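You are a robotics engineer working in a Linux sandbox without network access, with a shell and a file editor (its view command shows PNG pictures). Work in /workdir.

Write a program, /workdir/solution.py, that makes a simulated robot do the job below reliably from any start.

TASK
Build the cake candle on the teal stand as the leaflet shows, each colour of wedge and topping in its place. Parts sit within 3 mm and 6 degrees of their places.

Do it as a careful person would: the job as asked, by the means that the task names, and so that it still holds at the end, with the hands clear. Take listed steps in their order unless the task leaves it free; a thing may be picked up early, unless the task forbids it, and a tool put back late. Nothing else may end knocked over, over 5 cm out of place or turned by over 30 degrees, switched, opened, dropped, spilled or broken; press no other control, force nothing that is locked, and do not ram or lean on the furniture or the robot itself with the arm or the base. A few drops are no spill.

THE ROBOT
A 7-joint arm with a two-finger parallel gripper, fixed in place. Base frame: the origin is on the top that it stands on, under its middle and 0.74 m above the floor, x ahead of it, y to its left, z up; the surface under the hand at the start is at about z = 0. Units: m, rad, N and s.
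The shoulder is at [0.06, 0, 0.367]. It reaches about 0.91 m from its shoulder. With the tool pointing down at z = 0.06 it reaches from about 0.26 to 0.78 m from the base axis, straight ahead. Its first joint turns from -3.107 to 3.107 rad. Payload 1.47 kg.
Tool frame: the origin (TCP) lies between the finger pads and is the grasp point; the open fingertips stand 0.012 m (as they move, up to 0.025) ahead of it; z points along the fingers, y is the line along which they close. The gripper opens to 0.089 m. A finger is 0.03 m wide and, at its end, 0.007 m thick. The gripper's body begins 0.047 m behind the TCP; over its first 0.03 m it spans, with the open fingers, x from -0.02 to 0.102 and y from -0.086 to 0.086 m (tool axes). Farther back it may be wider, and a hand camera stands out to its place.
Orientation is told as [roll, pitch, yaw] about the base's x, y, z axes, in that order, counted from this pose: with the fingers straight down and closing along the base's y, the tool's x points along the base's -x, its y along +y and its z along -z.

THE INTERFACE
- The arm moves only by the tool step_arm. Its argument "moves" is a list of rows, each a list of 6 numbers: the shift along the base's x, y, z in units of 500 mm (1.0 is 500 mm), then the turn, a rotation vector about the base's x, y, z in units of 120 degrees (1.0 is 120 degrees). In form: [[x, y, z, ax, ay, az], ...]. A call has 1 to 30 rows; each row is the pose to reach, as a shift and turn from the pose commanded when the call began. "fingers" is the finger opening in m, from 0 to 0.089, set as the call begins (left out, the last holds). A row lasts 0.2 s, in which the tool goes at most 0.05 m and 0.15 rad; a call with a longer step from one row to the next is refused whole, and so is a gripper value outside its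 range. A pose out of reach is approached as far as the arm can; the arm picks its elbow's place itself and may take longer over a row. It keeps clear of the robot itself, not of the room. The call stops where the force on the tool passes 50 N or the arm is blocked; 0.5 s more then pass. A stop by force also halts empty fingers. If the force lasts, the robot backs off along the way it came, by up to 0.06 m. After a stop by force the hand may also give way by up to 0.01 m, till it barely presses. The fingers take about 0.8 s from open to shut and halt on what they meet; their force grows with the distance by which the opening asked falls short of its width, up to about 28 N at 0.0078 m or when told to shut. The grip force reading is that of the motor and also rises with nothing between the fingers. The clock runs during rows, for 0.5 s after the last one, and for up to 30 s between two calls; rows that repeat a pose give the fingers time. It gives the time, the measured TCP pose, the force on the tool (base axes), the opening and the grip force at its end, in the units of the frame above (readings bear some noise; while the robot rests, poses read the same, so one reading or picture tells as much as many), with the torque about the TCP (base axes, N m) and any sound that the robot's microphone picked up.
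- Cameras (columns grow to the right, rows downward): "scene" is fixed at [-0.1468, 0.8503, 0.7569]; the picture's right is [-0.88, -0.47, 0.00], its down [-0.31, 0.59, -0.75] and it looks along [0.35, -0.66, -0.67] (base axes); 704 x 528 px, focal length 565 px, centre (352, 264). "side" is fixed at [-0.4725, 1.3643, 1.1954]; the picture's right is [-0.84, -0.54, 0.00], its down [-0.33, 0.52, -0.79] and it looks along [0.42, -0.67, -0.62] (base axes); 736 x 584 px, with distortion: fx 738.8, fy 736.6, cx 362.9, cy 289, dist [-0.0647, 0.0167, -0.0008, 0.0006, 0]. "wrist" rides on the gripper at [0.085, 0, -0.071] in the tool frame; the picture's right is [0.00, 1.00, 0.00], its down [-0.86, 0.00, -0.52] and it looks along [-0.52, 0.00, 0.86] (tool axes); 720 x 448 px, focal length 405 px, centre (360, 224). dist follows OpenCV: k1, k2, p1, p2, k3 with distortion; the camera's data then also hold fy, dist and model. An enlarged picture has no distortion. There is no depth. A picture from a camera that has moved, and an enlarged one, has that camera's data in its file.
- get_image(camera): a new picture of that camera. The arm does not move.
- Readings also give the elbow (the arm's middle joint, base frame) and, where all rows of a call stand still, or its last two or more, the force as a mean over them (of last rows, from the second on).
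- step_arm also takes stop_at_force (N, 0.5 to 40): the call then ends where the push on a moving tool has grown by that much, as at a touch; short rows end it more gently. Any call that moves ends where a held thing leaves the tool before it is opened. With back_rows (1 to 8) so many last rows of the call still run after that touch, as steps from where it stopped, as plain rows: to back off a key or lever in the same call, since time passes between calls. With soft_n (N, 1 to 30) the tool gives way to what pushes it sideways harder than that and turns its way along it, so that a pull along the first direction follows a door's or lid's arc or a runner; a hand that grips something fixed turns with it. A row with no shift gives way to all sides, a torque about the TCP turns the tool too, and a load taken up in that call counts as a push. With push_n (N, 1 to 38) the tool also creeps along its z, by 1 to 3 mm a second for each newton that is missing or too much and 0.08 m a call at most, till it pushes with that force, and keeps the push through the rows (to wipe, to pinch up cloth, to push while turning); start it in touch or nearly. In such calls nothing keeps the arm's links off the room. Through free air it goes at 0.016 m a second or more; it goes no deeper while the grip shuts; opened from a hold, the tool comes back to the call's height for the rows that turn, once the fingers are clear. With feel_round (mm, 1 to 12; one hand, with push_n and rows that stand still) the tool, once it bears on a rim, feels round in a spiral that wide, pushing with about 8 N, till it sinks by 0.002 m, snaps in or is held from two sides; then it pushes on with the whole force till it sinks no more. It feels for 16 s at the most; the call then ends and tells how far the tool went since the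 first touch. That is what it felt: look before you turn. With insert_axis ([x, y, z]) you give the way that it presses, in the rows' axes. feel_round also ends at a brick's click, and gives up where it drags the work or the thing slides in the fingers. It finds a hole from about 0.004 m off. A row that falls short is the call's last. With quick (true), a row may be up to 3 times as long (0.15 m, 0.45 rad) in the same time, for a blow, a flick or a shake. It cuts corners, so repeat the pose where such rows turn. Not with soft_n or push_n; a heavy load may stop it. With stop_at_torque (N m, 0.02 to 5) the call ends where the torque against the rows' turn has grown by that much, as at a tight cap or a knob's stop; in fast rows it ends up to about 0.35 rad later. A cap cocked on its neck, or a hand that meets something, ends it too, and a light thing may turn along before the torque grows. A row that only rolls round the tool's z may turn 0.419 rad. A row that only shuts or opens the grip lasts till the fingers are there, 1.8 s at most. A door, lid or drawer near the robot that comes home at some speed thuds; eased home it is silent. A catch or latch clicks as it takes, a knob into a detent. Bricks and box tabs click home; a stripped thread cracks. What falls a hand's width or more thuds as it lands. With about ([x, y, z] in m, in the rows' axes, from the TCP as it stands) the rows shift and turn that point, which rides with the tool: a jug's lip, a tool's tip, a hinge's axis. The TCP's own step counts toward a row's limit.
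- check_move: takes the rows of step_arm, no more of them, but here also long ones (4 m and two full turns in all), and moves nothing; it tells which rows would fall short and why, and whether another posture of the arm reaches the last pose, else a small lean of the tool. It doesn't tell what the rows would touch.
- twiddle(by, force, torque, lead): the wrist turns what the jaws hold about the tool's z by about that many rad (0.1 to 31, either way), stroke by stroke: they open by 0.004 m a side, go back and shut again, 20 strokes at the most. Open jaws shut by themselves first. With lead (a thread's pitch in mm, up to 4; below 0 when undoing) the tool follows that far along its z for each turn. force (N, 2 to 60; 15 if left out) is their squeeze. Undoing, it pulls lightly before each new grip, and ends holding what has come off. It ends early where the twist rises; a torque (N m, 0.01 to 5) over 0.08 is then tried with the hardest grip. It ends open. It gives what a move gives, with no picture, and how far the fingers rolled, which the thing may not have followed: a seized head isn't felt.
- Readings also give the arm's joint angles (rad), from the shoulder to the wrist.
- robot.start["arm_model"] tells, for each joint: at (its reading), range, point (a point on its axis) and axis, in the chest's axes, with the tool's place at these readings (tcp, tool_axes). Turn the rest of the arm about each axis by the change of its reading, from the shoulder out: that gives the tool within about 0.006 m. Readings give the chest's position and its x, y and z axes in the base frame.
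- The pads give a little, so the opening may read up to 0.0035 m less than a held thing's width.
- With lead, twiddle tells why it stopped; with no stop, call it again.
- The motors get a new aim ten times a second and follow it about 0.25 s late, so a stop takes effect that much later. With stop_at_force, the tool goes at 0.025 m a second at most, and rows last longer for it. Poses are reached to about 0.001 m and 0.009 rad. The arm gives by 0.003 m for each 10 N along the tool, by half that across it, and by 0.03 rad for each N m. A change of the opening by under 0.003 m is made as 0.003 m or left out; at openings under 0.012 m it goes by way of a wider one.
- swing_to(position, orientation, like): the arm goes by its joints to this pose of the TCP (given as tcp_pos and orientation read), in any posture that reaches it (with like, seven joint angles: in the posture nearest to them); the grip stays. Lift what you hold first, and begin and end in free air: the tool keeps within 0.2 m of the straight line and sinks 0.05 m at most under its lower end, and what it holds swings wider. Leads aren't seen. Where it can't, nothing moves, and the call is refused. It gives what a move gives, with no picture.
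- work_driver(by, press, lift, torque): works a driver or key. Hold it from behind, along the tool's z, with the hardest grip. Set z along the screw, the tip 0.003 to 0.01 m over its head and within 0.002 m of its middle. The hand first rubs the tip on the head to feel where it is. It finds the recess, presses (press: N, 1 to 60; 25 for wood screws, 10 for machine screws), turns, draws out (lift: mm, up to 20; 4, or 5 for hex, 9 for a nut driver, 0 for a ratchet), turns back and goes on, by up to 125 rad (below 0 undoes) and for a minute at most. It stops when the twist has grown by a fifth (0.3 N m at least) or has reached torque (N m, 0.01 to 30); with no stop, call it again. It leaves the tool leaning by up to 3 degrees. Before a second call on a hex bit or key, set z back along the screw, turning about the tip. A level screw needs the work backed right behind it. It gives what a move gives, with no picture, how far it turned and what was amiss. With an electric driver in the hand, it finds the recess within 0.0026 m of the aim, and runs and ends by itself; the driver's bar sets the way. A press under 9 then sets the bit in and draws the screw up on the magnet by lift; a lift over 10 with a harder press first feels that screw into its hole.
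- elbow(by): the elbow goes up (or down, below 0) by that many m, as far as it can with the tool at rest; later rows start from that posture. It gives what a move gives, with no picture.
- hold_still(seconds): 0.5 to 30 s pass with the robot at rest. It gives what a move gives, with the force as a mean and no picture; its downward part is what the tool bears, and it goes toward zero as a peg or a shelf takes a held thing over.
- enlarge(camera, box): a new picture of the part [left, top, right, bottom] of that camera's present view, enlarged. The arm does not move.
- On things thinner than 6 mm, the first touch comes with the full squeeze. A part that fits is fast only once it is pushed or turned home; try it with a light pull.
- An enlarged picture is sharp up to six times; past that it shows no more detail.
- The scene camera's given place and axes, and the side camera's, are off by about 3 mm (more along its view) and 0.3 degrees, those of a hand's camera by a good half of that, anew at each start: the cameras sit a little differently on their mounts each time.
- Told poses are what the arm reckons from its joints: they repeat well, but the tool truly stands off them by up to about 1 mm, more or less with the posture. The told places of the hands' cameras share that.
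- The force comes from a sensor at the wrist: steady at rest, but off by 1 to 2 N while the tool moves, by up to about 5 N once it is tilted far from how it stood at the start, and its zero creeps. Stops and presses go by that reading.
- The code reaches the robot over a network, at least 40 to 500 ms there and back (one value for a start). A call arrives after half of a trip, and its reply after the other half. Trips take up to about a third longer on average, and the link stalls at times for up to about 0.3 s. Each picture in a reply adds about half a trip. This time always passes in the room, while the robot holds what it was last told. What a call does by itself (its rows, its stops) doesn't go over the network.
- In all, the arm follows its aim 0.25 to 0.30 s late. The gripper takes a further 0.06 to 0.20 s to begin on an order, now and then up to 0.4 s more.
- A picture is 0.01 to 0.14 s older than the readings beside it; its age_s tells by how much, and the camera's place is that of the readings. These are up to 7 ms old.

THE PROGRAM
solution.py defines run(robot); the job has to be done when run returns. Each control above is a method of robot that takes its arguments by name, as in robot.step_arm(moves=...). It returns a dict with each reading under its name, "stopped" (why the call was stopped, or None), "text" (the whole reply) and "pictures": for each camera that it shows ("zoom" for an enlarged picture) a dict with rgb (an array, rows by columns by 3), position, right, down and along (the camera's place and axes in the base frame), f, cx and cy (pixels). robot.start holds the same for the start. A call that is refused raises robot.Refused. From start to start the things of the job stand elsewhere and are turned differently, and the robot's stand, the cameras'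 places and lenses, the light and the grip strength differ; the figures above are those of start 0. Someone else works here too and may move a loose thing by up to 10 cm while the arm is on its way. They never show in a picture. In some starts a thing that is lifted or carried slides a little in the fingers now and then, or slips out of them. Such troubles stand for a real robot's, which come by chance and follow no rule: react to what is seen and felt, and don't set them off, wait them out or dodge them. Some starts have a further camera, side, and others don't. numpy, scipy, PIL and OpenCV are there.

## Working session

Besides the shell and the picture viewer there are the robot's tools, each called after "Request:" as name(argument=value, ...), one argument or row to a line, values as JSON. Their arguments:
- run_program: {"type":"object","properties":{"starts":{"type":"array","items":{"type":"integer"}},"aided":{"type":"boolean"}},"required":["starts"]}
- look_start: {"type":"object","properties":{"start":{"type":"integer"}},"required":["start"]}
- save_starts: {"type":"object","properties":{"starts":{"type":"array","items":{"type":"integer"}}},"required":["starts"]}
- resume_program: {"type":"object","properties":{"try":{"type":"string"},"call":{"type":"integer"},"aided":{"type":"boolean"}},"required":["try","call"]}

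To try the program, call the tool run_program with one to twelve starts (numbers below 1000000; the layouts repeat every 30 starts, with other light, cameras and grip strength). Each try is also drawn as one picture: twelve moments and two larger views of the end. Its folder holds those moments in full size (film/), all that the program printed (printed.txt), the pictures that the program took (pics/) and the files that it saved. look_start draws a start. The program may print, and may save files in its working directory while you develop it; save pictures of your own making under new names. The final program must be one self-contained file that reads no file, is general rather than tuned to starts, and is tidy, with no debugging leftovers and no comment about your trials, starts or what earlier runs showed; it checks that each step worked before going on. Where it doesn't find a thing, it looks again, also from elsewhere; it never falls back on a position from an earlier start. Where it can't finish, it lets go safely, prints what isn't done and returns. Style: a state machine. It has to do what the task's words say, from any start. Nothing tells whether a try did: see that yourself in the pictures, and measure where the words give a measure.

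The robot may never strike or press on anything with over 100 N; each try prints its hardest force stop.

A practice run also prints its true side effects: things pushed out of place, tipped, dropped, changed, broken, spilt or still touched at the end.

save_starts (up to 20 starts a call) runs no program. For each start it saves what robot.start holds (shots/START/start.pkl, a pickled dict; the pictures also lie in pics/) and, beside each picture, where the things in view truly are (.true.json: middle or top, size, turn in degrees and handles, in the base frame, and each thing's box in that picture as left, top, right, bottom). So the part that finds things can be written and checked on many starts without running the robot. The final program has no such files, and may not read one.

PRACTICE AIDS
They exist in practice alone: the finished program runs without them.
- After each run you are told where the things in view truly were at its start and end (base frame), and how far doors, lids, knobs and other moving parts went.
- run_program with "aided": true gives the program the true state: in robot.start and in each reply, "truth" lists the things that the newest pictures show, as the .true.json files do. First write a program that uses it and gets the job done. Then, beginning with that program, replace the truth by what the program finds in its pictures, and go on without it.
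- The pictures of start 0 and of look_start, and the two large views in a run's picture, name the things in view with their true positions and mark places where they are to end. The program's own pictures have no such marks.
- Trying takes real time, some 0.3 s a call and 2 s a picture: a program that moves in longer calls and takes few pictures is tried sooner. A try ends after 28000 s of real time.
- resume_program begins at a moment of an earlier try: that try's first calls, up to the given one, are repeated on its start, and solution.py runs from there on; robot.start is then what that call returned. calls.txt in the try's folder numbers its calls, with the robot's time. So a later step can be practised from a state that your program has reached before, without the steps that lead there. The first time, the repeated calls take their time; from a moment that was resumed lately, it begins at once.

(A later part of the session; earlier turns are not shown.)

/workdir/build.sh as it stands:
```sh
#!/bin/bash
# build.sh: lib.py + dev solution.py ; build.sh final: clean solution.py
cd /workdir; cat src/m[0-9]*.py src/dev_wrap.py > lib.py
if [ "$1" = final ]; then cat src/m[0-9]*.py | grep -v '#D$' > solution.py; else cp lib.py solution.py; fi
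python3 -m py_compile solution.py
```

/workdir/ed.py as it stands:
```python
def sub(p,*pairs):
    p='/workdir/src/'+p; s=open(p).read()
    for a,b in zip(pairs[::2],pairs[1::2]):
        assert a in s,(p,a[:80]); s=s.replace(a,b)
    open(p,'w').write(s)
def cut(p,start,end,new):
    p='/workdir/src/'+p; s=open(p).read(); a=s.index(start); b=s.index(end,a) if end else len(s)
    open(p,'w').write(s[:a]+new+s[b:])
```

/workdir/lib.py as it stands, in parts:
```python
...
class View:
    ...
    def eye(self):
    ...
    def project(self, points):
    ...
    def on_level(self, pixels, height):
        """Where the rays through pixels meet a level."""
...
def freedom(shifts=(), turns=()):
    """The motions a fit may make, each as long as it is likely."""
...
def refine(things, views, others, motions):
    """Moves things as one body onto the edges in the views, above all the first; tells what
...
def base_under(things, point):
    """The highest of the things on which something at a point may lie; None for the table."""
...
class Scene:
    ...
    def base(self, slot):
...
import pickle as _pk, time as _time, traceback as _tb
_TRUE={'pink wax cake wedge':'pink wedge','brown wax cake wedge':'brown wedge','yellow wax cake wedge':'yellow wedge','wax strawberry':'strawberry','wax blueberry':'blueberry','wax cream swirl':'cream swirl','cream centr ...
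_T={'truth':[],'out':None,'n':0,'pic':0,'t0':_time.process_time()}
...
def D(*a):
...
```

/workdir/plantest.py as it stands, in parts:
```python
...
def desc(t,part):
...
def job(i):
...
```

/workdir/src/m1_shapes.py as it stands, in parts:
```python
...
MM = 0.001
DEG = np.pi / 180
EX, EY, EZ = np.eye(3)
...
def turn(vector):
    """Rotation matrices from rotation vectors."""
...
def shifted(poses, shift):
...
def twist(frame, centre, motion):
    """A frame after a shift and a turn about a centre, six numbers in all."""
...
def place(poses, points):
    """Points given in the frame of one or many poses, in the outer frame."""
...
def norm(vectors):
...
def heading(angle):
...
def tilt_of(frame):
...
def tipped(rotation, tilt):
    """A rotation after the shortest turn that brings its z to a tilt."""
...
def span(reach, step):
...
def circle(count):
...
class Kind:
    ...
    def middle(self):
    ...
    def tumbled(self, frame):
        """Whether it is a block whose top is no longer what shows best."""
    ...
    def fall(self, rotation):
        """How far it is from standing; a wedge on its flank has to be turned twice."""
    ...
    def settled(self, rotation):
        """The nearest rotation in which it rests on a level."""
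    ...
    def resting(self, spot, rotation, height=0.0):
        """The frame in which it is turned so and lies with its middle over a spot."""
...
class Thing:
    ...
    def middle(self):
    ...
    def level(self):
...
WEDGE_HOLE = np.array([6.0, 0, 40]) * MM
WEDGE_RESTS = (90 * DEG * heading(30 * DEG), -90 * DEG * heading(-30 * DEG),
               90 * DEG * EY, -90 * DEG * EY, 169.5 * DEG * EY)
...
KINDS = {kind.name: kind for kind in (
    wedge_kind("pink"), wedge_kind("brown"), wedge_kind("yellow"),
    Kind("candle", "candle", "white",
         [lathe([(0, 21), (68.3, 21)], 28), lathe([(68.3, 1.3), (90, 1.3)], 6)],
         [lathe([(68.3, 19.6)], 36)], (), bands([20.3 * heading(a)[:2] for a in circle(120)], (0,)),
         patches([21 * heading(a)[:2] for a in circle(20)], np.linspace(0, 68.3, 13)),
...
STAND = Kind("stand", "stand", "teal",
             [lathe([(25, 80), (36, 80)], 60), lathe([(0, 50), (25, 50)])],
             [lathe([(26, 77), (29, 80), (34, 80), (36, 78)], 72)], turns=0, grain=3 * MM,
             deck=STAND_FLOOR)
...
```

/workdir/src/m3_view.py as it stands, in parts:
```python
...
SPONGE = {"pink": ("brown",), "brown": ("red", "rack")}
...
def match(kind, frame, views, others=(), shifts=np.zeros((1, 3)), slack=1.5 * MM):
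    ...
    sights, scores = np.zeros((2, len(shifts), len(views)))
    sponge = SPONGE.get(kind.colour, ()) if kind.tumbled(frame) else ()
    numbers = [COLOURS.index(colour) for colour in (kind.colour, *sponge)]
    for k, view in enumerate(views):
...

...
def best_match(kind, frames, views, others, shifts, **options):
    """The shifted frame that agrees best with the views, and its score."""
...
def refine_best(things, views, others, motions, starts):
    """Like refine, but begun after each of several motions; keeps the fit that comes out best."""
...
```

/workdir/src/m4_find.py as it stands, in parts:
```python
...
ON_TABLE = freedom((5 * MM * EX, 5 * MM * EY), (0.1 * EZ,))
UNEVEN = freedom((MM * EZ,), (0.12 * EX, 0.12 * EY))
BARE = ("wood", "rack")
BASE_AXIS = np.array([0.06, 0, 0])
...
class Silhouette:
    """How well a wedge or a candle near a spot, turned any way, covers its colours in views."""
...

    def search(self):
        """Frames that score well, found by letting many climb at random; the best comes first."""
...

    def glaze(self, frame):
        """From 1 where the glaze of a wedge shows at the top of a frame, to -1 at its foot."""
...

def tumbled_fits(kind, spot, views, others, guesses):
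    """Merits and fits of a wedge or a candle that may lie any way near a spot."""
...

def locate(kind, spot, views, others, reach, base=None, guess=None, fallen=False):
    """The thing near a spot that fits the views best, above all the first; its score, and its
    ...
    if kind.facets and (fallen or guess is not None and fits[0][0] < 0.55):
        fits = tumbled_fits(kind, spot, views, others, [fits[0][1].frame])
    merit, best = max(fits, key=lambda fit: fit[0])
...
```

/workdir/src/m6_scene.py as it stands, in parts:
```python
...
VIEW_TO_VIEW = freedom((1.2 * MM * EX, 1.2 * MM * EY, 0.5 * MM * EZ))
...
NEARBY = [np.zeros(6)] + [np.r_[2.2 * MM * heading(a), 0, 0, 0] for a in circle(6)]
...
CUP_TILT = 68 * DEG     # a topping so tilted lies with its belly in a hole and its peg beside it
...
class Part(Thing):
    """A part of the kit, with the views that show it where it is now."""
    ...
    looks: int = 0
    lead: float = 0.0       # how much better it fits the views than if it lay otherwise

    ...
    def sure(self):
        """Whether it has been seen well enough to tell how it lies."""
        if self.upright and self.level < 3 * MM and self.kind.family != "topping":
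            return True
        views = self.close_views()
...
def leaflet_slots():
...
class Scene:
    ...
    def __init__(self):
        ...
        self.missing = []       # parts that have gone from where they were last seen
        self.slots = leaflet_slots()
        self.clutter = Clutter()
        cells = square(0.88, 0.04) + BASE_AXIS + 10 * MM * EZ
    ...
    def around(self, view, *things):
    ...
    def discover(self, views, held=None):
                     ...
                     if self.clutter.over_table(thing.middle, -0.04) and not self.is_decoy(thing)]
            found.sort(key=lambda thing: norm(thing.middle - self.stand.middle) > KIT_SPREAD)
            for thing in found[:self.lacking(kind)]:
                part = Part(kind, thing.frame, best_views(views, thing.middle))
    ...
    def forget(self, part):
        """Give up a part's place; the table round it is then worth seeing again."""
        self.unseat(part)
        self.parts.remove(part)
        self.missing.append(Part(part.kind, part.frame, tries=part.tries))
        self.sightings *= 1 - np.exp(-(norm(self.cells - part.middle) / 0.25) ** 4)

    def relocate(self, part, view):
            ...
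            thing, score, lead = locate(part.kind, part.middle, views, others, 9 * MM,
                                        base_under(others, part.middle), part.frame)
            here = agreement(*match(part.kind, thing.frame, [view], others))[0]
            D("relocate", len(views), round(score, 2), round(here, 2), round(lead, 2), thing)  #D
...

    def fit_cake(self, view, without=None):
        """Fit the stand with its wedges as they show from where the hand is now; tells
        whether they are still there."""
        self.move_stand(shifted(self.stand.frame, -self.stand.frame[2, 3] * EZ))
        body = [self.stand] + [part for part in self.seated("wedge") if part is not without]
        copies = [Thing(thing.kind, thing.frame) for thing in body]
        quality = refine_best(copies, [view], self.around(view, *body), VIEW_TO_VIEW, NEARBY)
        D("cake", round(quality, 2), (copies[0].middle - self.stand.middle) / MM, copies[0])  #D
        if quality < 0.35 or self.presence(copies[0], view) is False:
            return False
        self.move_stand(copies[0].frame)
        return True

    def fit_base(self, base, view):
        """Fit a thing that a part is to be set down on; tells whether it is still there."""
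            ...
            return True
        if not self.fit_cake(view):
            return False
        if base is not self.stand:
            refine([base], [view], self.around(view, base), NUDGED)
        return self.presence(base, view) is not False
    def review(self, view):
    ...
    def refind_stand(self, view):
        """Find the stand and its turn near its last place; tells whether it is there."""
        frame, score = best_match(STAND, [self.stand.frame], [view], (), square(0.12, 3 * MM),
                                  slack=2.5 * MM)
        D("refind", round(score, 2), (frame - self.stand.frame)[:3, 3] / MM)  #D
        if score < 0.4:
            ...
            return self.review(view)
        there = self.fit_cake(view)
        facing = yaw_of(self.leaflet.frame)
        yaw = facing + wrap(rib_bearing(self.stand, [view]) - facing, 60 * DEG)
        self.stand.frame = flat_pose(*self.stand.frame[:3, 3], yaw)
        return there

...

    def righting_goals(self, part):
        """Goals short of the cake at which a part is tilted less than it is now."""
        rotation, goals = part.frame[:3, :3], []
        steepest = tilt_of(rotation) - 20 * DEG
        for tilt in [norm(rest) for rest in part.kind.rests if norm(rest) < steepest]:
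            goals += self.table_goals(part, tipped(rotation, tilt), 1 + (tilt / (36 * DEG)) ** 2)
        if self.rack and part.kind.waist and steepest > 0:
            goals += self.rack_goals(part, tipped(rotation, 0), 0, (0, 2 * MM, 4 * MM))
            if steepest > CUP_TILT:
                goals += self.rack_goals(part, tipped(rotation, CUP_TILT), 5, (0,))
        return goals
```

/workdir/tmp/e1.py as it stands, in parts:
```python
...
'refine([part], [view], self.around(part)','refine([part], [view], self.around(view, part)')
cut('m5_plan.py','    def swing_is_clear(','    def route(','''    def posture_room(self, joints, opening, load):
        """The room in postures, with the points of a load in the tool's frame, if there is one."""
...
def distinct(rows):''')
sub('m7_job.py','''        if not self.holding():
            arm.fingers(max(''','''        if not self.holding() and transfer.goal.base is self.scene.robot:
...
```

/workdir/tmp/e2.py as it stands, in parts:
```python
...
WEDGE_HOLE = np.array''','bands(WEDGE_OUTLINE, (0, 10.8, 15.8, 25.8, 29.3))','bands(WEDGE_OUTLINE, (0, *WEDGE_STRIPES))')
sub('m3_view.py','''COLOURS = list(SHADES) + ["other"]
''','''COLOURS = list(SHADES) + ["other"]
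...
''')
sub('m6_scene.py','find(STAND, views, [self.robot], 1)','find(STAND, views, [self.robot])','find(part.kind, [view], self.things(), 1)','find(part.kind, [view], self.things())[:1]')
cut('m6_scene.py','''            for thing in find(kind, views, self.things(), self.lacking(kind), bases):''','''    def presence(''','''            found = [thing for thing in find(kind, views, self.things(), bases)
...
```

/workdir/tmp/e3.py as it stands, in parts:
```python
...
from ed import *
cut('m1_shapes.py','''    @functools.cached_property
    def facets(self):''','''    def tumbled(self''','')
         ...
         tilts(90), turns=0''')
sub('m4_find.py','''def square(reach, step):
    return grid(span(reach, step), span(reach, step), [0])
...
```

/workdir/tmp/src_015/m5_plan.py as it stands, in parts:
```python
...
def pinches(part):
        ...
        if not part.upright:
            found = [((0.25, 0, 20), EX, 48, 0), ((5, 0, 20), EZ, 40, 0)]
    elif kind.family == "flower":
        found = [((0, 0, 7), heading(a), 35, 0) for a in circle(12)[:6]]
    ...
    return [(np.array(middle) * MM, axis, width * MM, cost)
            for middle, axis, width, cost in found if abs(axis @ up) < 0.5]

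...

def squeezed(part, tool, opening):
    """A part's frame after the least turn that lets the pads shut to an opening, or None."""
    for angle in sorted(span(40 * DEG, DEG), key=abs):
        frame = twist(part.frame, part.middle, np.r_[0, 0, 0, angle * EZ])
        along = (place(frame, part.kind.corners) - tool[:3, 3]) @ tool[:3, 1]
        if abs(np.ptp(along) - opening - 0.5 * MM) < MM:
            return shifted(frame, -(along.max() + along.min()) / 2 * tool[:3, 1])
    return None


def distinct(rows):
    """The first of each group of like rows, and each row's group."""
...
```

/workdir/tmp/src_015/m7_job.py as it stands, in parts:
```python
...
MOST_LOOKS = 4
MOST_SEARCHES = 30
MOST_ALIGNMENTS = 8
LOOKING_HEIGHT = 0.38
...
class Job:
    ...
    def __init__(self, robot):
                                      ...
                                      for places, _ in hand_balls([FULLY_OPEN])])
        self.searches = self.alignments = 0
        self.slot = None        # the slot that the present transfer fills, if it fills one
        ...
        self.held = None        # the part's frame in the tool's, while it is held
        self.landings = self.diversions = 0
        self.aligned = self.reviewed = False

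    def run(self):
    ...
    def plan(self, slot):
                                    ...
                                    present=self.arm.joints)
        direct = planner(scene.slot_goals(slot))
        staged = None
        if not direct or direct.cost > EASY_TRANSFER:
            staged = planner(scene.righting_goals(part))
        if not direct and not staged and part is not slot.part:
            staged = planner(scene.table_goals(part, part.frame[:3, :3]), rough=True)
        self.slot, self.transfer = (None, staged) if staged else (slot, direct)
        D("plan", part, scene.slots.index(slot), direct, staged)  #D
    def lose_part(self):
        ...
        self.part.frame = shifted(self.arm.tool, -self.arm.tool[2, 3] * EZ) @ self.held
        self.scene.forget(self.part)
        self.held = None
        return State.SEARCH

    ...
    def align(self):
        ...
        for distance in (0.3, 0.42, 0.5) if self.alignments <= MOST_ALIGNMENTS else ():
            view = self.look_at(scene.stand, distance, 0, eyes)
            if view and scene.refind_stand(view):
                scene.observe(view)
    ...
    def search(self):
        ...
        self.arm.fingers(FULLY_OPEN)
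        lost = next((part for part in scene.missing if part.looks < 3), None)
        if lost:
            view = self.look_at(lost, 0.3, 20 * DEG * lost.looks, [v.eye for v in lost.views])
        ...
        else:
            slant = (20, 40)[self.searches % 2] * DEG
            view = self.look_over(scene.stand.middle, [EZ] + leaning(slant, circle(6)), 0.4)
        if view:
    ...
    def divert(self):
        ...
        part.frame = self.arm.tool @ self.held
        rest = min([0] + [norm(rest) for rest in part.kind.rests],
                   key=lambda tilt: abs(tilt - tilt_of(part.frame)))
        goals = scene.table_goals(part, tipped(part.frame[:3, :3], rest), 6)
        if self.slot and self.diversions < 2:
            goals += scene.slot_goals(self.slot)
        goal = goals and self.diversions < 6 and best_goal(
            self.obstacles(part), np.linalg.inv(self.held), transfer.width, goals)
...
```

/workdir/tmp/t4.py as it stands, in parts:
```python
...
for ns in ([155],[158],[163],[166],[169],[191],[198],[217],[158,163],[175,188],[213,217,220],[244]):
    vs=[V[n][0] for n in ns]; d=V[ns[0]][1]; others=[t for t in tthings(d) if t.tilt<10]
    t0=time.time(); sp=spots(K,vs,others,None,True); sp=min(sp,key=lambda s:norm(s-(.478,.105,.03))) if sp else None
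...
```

View /workdir/tmp/a.png

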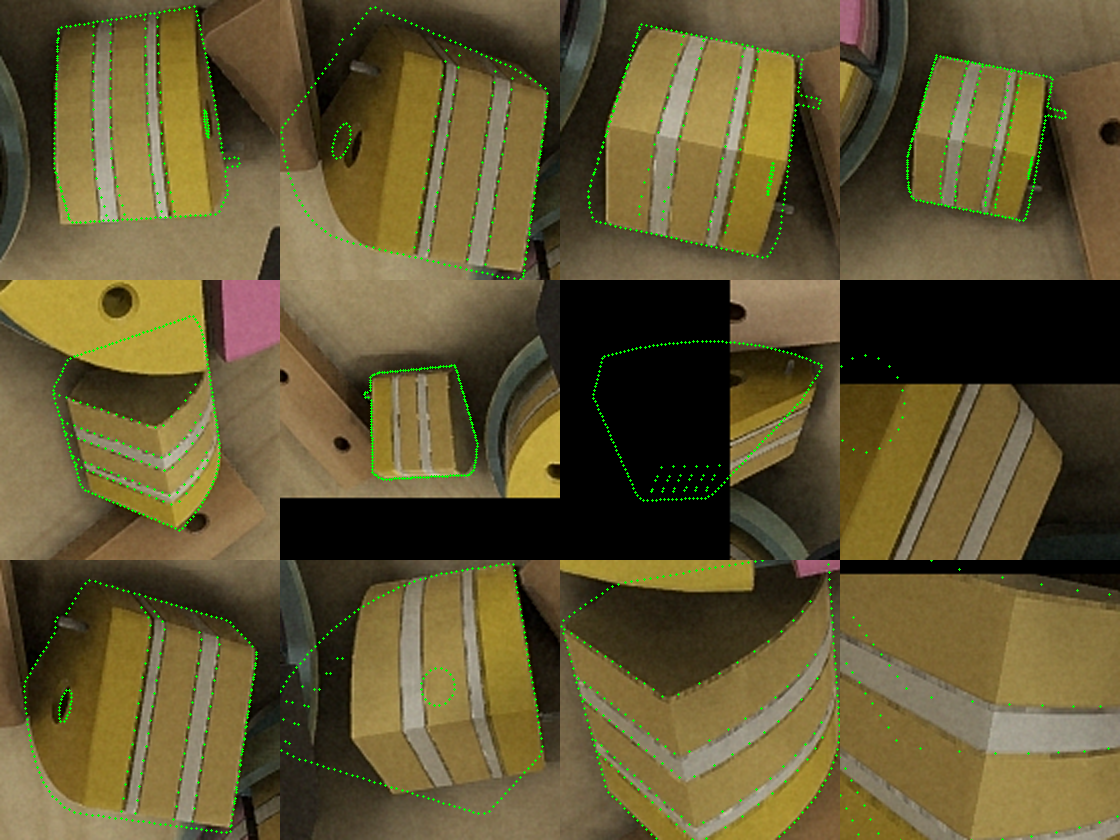

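```bash
cd /workdir; cat > tmp/e4.py <<'E'
import sys; sys.path.insert(0,'/workdir')
from ed import *
cut('m4_find.py','    def search(self):','    def glaze(','''    def climb(self, frames, motions):
        """The best frame that comes of trying ever smaller random motions on the best so far."""
        random, scores = np.random.default_rng(0), self.scores(frames)
        for size in np.geomspace(2, 0.15, 14):
            best = np.argsort(-scores)[:30]
            trials = frames[random.choice(best, 130)]
            steps = random.normal(0, size, (len(trials), motions.shape[1])) @ motions.T
            middles = place(trials, self.kind.middle) + steps[:, :3]
            trials[:, :3, :3] = turn(steps[:, 3:]) @ trials[:, :3, :3]
            trials[:, :3, 3] = middles - trials[:, :3, :3] @ self.kind.middle
            frames = np.concatenate([frames[best], trials])
            scores = np.r_[scores[best], self.scores(trials)]
        return frames[scores.argmax()]

    def at_rest(self, rest, height):
        """The best frame in which it lies in one of its rests on a level."""
        view, kind = self.views[0], self.kind
        rise = Thing(kind, kind.resting(self.spot, turn(rest), height)).middle[2]
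        spot = view.on_level(view.project(self.spot), rise)
        frames = [kind.resting(spot, turn(yaw * EZ) @ turn(rest), height) for yaw in circle(30)]
        return self.climb(np.concatenate([shifted(frames, shift) for shift in square(0.012, 0.006)]),
                          ON_TABLE)

''')
cut('m4_find.py','def tumbled_fits','def locate(','''def tumbled_fits(kind, spot, views, others, base, guess):
    """Merits and fits of a wedge or a candle that may lie or lean any way near a spot."""
    silhouette = Silhouette(kind, spot, views, others)
    height = base.deck if base else 0
    flat = np.array([silhouette.at_rest(rest, height) for rest in (np.zeros(3), *kind.rests)])
    flat = flat[np.argsort(-silhouette.scores(flat))]
    flip = twist(np.eye(4), kind.middle, np.r_[0, 0, 0, np.pi * EX])
    flat = [*flat[:4], *(f @ flip for f in flat[:2] if abs(f[2, 2]) < 0.5)]
    leaning = [silhouette.climb(frame[None], ANY_WAY) for frame in (*flat[:3], guess)]
    fits = []
    for frames, motions, favour in ((flat, ON_TABLE, 0.06),
                                    ([guess, *leaning, *(leaning @ flip)], ANY_WAY, 0)):
        for thing in (Thing(kind, frame) for frame in frames):
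            quality = refine([thing], views, others, motions)
            fits.append(((quality + silhouette.scores(thing.frame[None])[0]) / 2 + favour
                         + 0.1 * silhouette.glaze(thing.frame), thing))
    return fits


''')
sub('m4_find.py','tumbled_fits(kind, spot, views, others, [fits[0][1].frame])','tumbled_fits(kind, spot, views, others, base, fits[0][1].frame)',
'BARE = (','ANY_WAY = freedom(4 * MM * np.eye(3), 0.12 * np.eye(3))\nBARE = (')
E
python3 tmp/e4.py && ./build.sh && python3 tmp/t4.py | tail -12
```

```text
[155] [488. 111.  40.] <yellow wedge [479, 106, 24] t90 y-72> [-1.  0.  0.] 0.0 score 0.61 lead 0.12 1.7s
[158] [463.  86.  40.] <yellow wedge [478, 103, 26] t95 y-75> [ 0.66  0.75 -0.08] 1.9 score 0.47 lead 0.02 1.8s
[163] [477. 109.  40.] <yellow wedge [481, 107, 21] t90 y-70> [ 0.38 -0.92 -0.01] -3.0 score 0.78 lead 0.08 1.9s
[166] [478. 110.  40.] <yellow wedge [479, 107, 32] t93 y-70> [-0.15  0.99 -0.06] -4.1 score 0.49 lead 0.01 1.9s
[169] [461. 112.  40.] <yellow wedge [479, 107, 24] t90 y-71> [-1.  0.  0.] 0.0 score 0.27 lead 0.11 1.7s
[191] [474. 114.  40.] <yellow wedge [479, 105, 24] t90 y-71> [-1.  0.  0.] 0.0 score 0.19 lead 0.10 1.5s
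[198] [480.  93.  40.] <yellow wedge [486, 116, 24] t90 y-71> [-1.  0.  0.] 0.0 score 0.09 lead 0.08 1.5s
[217] [468.  78.  40.] <yellow wedge [477, 97, 25] t82 y-68> [-0.98 -0.11  0.14] -2.4 score 0.36 lead 0.10 1.7s
[158, 163] [477. 109.  40.] <yellow wedge [481, 107, 24] t90 y-71> [-1.  0.  0.] 0.0 score 0.42 lead 0.07 3.1s
[175, 188] [481. 111.  40.] <yellow wedge [475, 115, 30] t30 y-74> [0.27 0.41 0.87] -1.3 score 0.50 lead 0.06 3.0s
[213, 217, 220] [477. 109.  40.] <yellow wedge [480, 107, 24] t90 y-71> [-1.  0.  0.] 0.0 score 0.38 lead 0.22 4.9s
[244] [472. 100.  40.] <yellow wedge [482, 108, 24] t90 y-65> [-1.  0.  0.] 0.0 score 0.21 lead 0.05 1.8s
```

View /workdir/tmp/a.png

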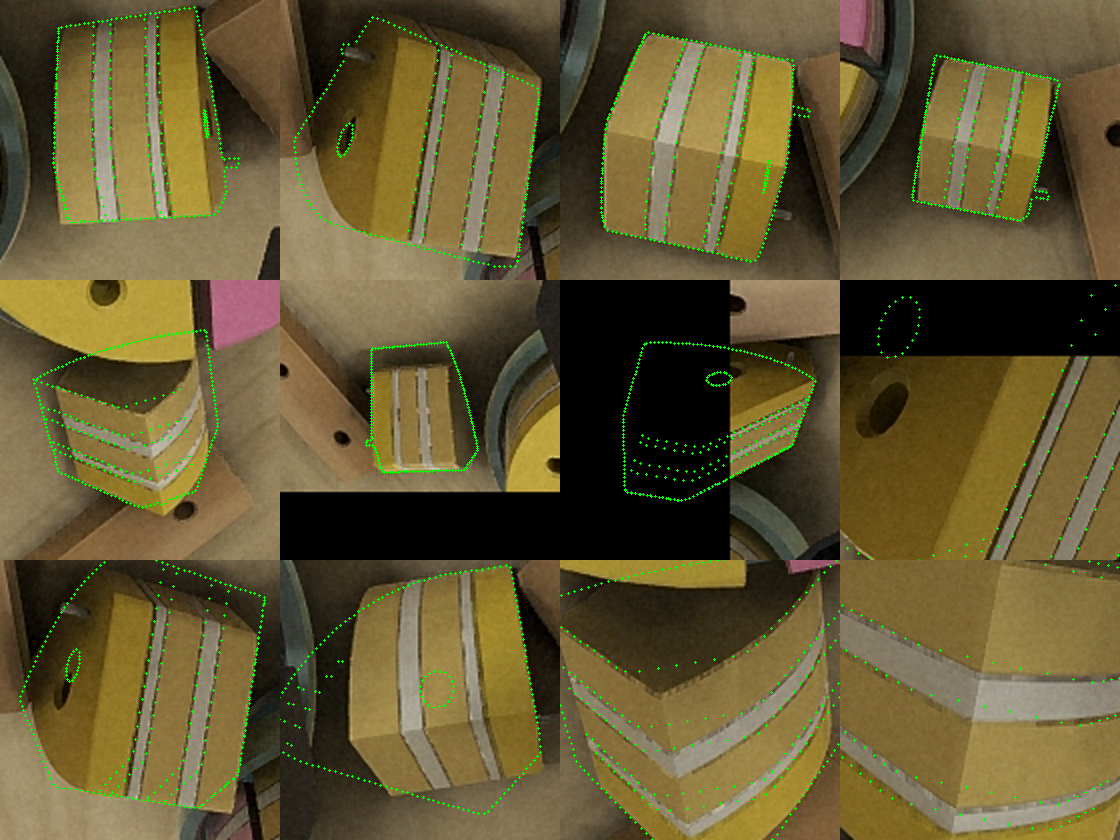

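```bash
cd /workdir; python3 - <<'E'
from ed import *
sub('m1_shapes.py','(90 * DEG * heading(30 * DEG), -90 * DEG * heading(-30 * DEG),','(-90 * DEG * heading(30 * DEG), 90 * DEG * heading(-30 * DEG),')
E
./build.sh; sed -i "s/others=\[t for t in tthings(d) if t.tilt<10\]/others=list({tuple(np.round(t.middle,2)):t for n in V if n<226 for t in tthings(V[n][1]) if t.tilt<10}.values())/" tmp/t4.py; python3 tmp/t4.py | tail -12
```

```text
[155] [488. 111.  40.] <yellow wedge [478, 106, 21] t90 y-71> [0.5  0.87 0.  ] 0.0 score 0.60 lead 0.08 1.5s
[158] [463.  86.  40.] <yellow wedge [478, 106, 21] t90 y-71> [0.5  0.87 0.  ] 0.0 score 0.60 lead 0.18 1.7s
[163] [477. 109.  40.] <yellow wedge [479, 106, 21] t90 y-71> [0.5  0.87 0.  ] -0.0 score 0.76 lead 0.08 1.6s
[166] [478. 110.  40.] <yellow wedge [479, 106, 21] t90 y-71> [0.5  0.87 0.  ] 0.0 score 0.69 lead 0.07 1.6s
[169] [461. 112.  40.] <yellow wedge [478, 106, 21] t90 y-71> [0.5  0.87 0.  ] 0.0 score 0.59 lead 0.33 1.7s
[191] [474. 114.  40.] <yellow wedge [479, 105, 21] t90 y-70> [ 0.5   0.87 -0.  ] 0.0 score 0.39 lead 0.10 1.5s
[198] [480.  93.  40.] <yellow wedge [486, 116, 24] t90 y-71> [-1.  0.  0.] 0.0 score 0.09 lead 0.03 1.2s
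[217] [468.  78.  40.] <yellow wedge [479, 106, 21] t90 y-70> [0.5  0.87 0.  ] 0.0 score 0.72 lead 0.15 1.5s
[158, 163] [477. 109.  40.] <yellow wedge [478, 106, 21] t90 y-71> [0.5  0.87 0.  ] 0.0 score 0.64 lead 0.19 3.2s
[175, 188] [481. 111.  40.] <yellow wedge [479, 106, 21] t90 y-71> [0.5  0.87 0.  ] 0.0 score 0.76 lead 0.23 3.0s
[213, 217, 220] [477. 109.  40.] <yellow wedge [478, 106, 21] t90 y-71> [ 0.5   0.87 -0.  ] 0.0 score 0.71 lead 0.23 4.7s
[244] [472. 100.  40.] <yellow wedge [481, 108, 21] t90 y-63> [0.5  0.87 0.  ] 0.0 score 0.64 lead 0.29 1.6s
```

View /workdir/tmp/a.png

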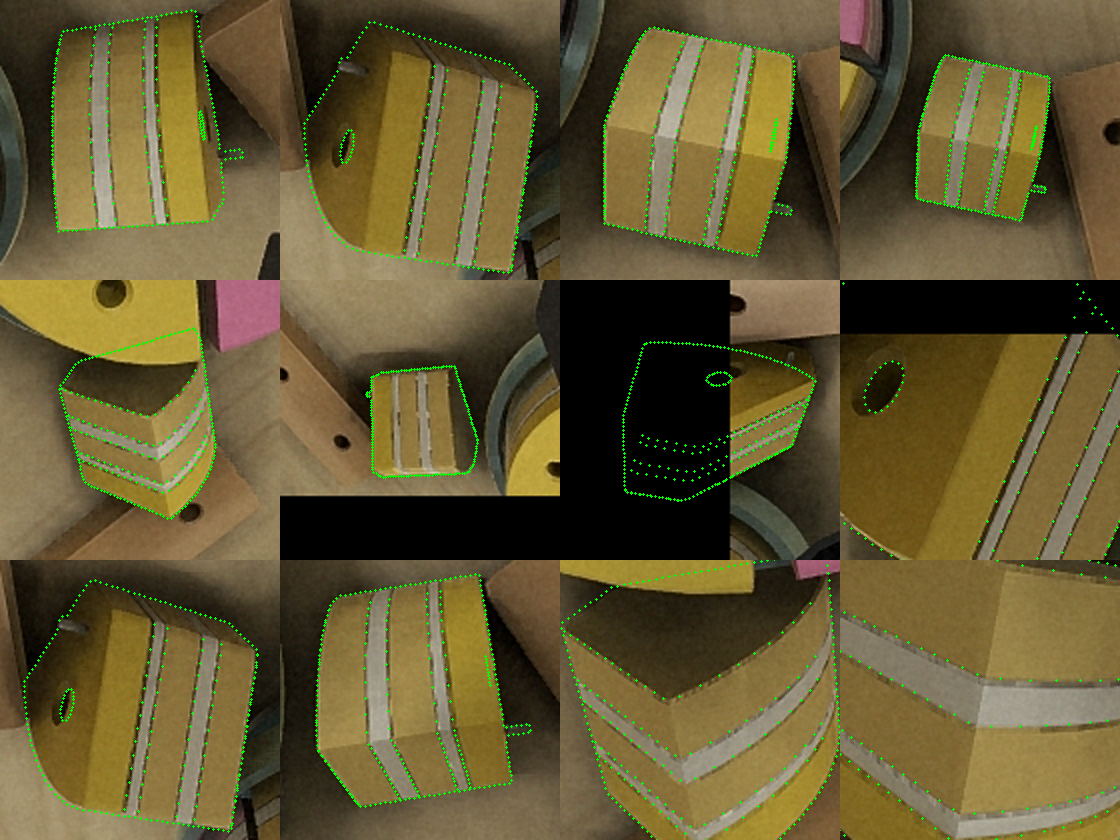

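```bash
cd /workdir; cat > tmp/e5.py <<'E'
import sys; sys.path.insert(0,'/workdir')
from ed import *
sub('m3_view.py','''    sponge = SPONGE.get(kind.colour, ()) if kind.tumbled(frame) else ()
''','''    sponge = ("white", *SPONGE.get(kind.colour, ())) if kind.tumbled(frame) else ()
''')
sub('m5_plan.py','''            found = [((0.25, 0, 20), EX, 48, 0), ((5, 0, 20), EZ, 40, 0)]
''','''            found = [((0.25, 0, 20), EX, 48, 0), ((16.1, 0, 20), EY, 65.8, 1)] + [
                ((5, 0, 20) + rise * up, EZ, 40, rise / 20) for rise in (0, 10, 20)]
''','''if abs(axis @ up) < 0.5]''','''if abs(axis @ up) < 0.55]''')
sub('m6_scene.py','''            found.sort(key=lambda thing: norm(thing.middle - self.stand.middle) > KIT_SPREAD)
''','','''    lead: float = 0.0 ''','''    fallen: bool = False    # whether it has dropped since it was last taken
    lead: float = 0.0 ''','''        if self.upright and self.level < 3 * MM and self.kind.family != "topping":
''','''        if self.upright and self.level < 3 * MM and not self.fallen and not self.kind.waist:
''','''        self.slots = leaflet_slots()
''','''        self.mistakes = []      # things that weren't there at a second look
        self.slots = leaflet_slots()
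''','''        """Give up a part's place; the table round it is then worth seeing again."""
''','''        """Give up a part's place."""
''','''        self.missing.append(Part(part.kind, part.frame, tries=part.tries))
        self.sightings *= 1 - np.exp(-(norm(self.cells - part.middle) / 0.25) ** 4)
''','''        self.missing.append(Part(part.kind, part.frame, tries=part.tries, fallen=part.fallen))
        self.mistakes.append(part)
''','''                                        base_under(others, part.middle), part.frame)
''','''                                        base_under(others, part.middle), part.frame,
                                        part.fallen or part.kind.tumbled(part.frame))
''')
cut('m6_scene.py','    def fit_cake(','    def fit_base(','''    def fit_cake(self, view, without=None):
        """Fit the stand with its wedges as they show from where the hand is now; tells
        whether they are still there, or None where the view shows too little of them."""
        self.move_stand(shifted(self.stand.frame, -self.stand.frame[2, 3] * EZ))
        body = [self.stand] + [part for part in self.seated("wedge") if part is not without]
        copies = [Thing(thing.kind, thing.frame) for thing in body]
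        quality = refine_best(copies, [view], self.around(view, *body), VIEW_TO_VIEW, NEARBY)
        D("cake", round(quality, 2), (copies[0].middle - self.stand.middle) / MM, copies[0])  #D
        if quality > 0.35 and self.presence(copies[0], view) is not False:
            self.move_stand(copies[0].frame)
            return True
        return False if any(self.presence(thing, view) is False for thing in body) else None

''')
sub('m6_scene.py','''        if not self.fit_cake(view):
            return False
        if base is not self.stand:
            refine(''','''        there = self.fit_cake(view)
        if not there:
            return there is None
        if base is not self.stand:
            refine(''','''        if not self.fit_cake(view):
            return False
        refine([self.stand]''','''        there = self.fit_cake(view)
        if not there:
            return there is None
        refine([self.stand]''','''        frame, score = best_match(STAND, [self.stand.frame], [view], (), square(0.12, 3 * MM),
                                  slack=2.5 * MM)
''','''        if self.seated("wedge") and self.fit_cake(view):
            return self.review(view)
        frame, score = best_match(STAND, [self.stand.frame], [view], self.seated(),
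                                  square(0.12, 3 * MM), slack=2.5 * MM)
''','''        there = self.fit_cake(view)
        facing =''','''        there = bool(self.fit_cake(view))
        facing =''')
cut('m6_scene.py','    def righting_goals(',None,'''    def righting_goals(self, part):
        """Goals short of the cake at which a part is nearer to standing than it is now."""
        kind, rotation, goals = part.kind, part.frame[:3, :3], []
        worst = kind.fall(rotation) - 20 * DEG
        for laid in kind.laid(rotation)[bool(kind.waist):]:
            if kind.fall(laid) < worst:
                goals += self.table_goals(part, laid, 1 + (kind.fall(laid) / (36 * DEG)) ** 2)
        if self.rack and kind.waist and worst > 0:
            goals += self.rack_goals(part, tipped(rotation, 0), 0, (0, 2 * MM, 4 * MM))
            if worst > CUP_TILT:
                goals += self.rack_goals(part, tipped(rotation, CUP_TILT), 5, (0,))
        return goals
''')
sub('m7_job.py','''        direct = planner(scene.slot_goals(slot))
        staged = None
''','''        direct = staged = None
        if not part.kind.tumbled(part.frame):
            direct = planner(scene.slot_goals(slot))
''','''            staged = planner(scene.table_goals(part, part.frame[:3, :3]), rough=True)
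''','''            staged = planner(scene.table_goals(part, part.kind.settled(part.frame[:3, :3])),
                             rough=True)
''','''        self.scene.forget(self.part)
        self.held = None
''','''        self.part.fallen, self.held = True, None
        self.scene.forget(self.part)
''','''            view = self.look_at(scene.stand, distance, 0, eyes)
''','''            view = self.look_at(scene.stand, distance, 25 * DEG * bool(scene.seated()), eyes)
''','''        lost = next((part for part in scene.missing if part.looks < 3), None)
''','''        lost = next((part for part in scene.missing if part.looks < 3 and not scene.is_decoy(part)),
                    None)
''','''            slant = (20, 40)[self.searches % 2] * DEG
''','''            if self.sweeps % VIEWS_PER_SWEEP == 0:
                scene.sightings[:] = 0
            if self.sweeps == 2 * VIEWS_PER_SWEEP:
                scene.mistakes.clear()
            slant = (20, 40)[self.sweeps // VIEWS_PER_SWEEP % 2] * DEG
            self.sweeps += 1
''','self.searches = self.alignments = 0','self.searches = self.sweeps = self.alignments = 0',
'MOST_SEARCHES = 30\n','MOST_SEARCHES = 36\nVIEWS_PER_SWEEP = 7\n',
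'''        self.landings = self.diversions = 0
        self.reviewed = False
''','''        self.origin = Goal(self.scene.robot, part.frame, transfer.goal.hover, 12)
        self.landings = self.diversions = self.searches = self.sweeps = 0
        self.reviewed = part.fallen = False
''','''        self.landings = self.diversions = 0
        self.aligned''','''        self.origin = None      # the goal that puts it back where it was taken
        self.landings = self.diversions = 0
        self.aligned''','''        rest = min([0] + [norm(rest) for rest in part.kind.rests],
                   key=lambda tilt: abs(tilt - tilt_of(part.frame)))
        goals = scene.table_goals(part, tipped(part.frame[:3, :3], rest), 6)
''','''        goals = scene.table_goals(part, part.kind.settled(part.frame[:3, :3]), 6) + [self.origin]
''','goal = goals and self.diversions < 6 and best_goal(','goal = self.diversions < 6 and best_goal(')
cut('m5_plan.py','def squeezed(','def distinct(','''def squeezed(part, tool, opening):
    """A part's frame after the least turn that lets the pads shut to an opening, or None."""
    for angle in sorted(span(40 * DEG, DEG), key=abs):
        frame = twist(part.frame, part.middle, np.r_[0, 0, 0, angle * EZ])
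        along = (place(frame, part.kind.corners) - tool[:3, 3]) @ tool[:3, 1]
        if abs(np.ptp(along) - opening - 0.5 * MM) < MM:
            return shifted(frame, -(along.max() + along.min()) / 2 * tool[:3, 1])
    return None


''')
E
python3 tmp/e5.py && ./build.sh && cat > tmp/t6.py <<'E'
import sys; sys.path.insert(0,'/workdir')
from plantest import *
for i in (12,2):
  for name in ('pink wedge','candle'):
    for rest in KINDS[name].rests:
      for yaw in (20,130):
        j=job(i); s=j.scene; p=s.loose(KINDS[name])[0]; spot=s.free_spots(p)[1][0]
        p.frame=p.kind.resting(spot,turn(yaw*DEG*EZ)@turn(rest)); slot=[x for x in s.slots if x.kind is p.kind][0]; out=[]
        for n in range(5):
            j.part=p; t0=time.time(); j.plan(slot); t=j.transfer
            out.append('f%d w%s %s %.0fs'%(p.kind.fall(p.frame[:3,:3])/DEG,t and round(t.width*1e3),desc(t,p),time.time()-t0))
            if not t or j.slot: break
            p.frame=t.goal.base.frame@t.goal.seat
        print(i,name[:5],' | '.join(out[:-1] if j.slot and t else out).replace(' op16','').replace(' way0','').replace(' d0','').replace('->robot ',''),flush=True)
E
python3 tmp/t6.py
```

```text
12 pink  f139 w40 c9.1 pick20 place40 t90 0s | f89 w66 c7.7 pick45 place45 t0 0s
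12 pink  f139 w40 c9.1 pick19 place39 t90 0s | f90 w66 c6.6 pick20 place70 t0 0s
12 pink  f139 w40 c9.1 pick20 place40 t90 0s | f89 w66 c5.5 pick32 place57 t0 0s
12 pink  f139 w40 c9.1 pick19 place40 t90 0s | f89 w66 c5.5 pick32 place57 t0 0s
12 pink  f89 w66 c10.3 pick59 place30 t0 0s
12 pink  f89 w66 c10.3 pick59 place30 t0 0s
12 pink  f89 w66 c5.6 pick32 place58 t0 0s
12 pink  f89 w66 c5.6 pick32 place58 t0 0s
12 pink  f169 w66 c12.5 pick31 place68 t90 1s | f90 w66 c6.0 pick32 place58 t0 0s
12 pink  f169 w66 c12.4 pick31 place68 t90 1s | f89 w66 c6.0 pick32 place57 t0 0s
12 candl f89 w42 c4.4 pick32 place58 t0 0s
12 candl f89 w42 c4.4 pick32 place58 t0 0s
2 pink  f139 w40 c9.1 pick20 place40 t90 0s | f89 w66 c6.6 pick20 place70 t0 0s
2 pink  f139 w40 c9.2 pick9 place50 t90 0s | f90 w66 c7.6 pick45 place44 t0 0s
2 pink  f139 w40 c9.1 pick20 place40 t90 0s | f89 w66 c5.5 pick32 place58 t0 0s
2 pink  f139 w40 c9.1 pick19 place40 t90 0s | f89 w66 c5.5 pick32 place57 t0 0s
2 pink  f89 w66 c1.3 pick0 place0 t90 1s | f89 w66 c1.2 pick0 place0 t90 1s | f89 w66 c1.2 pick0 place0 t90 1s | f89 w66 c9.8 pick59 place30 t0 0s
2 pink  f89 w66 c1.2 pick0 place0 t90 1s | f89 w66 c1.2 pick0 place0 t90 1s | f89 w66 c1.2 pick0 place0 t90 1s | f89 w66 c1.2 pick0 place0 t90 1s | f89 w66 c1.2 pick0 place0 t90 1s
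2 pink  f89 w66 c6.6 pick20 place70 t0 0s
2 pink  f89 w66 c0.6 pick0 place0 t90 1s | f89 w66 c5.5 pick32 place58 t0 0s
2 pink  f169 w66 c15.7 pick45 place34 t90 1s | f89 w66 c9.8 pick59 place30 t0 0s
2 pink  f169 w66 c0.6 pick0 place0 t170 2s | f169 w66 c14.0 pick31 place68 t90 1s | f89 w66 c6.6 pick20 place69 t0 0s
2 candl f89 w42 c4.6 pick20 place70 t0 0s
2 candl f89 w42 c4.5 pick20 place70 t0 0s
```

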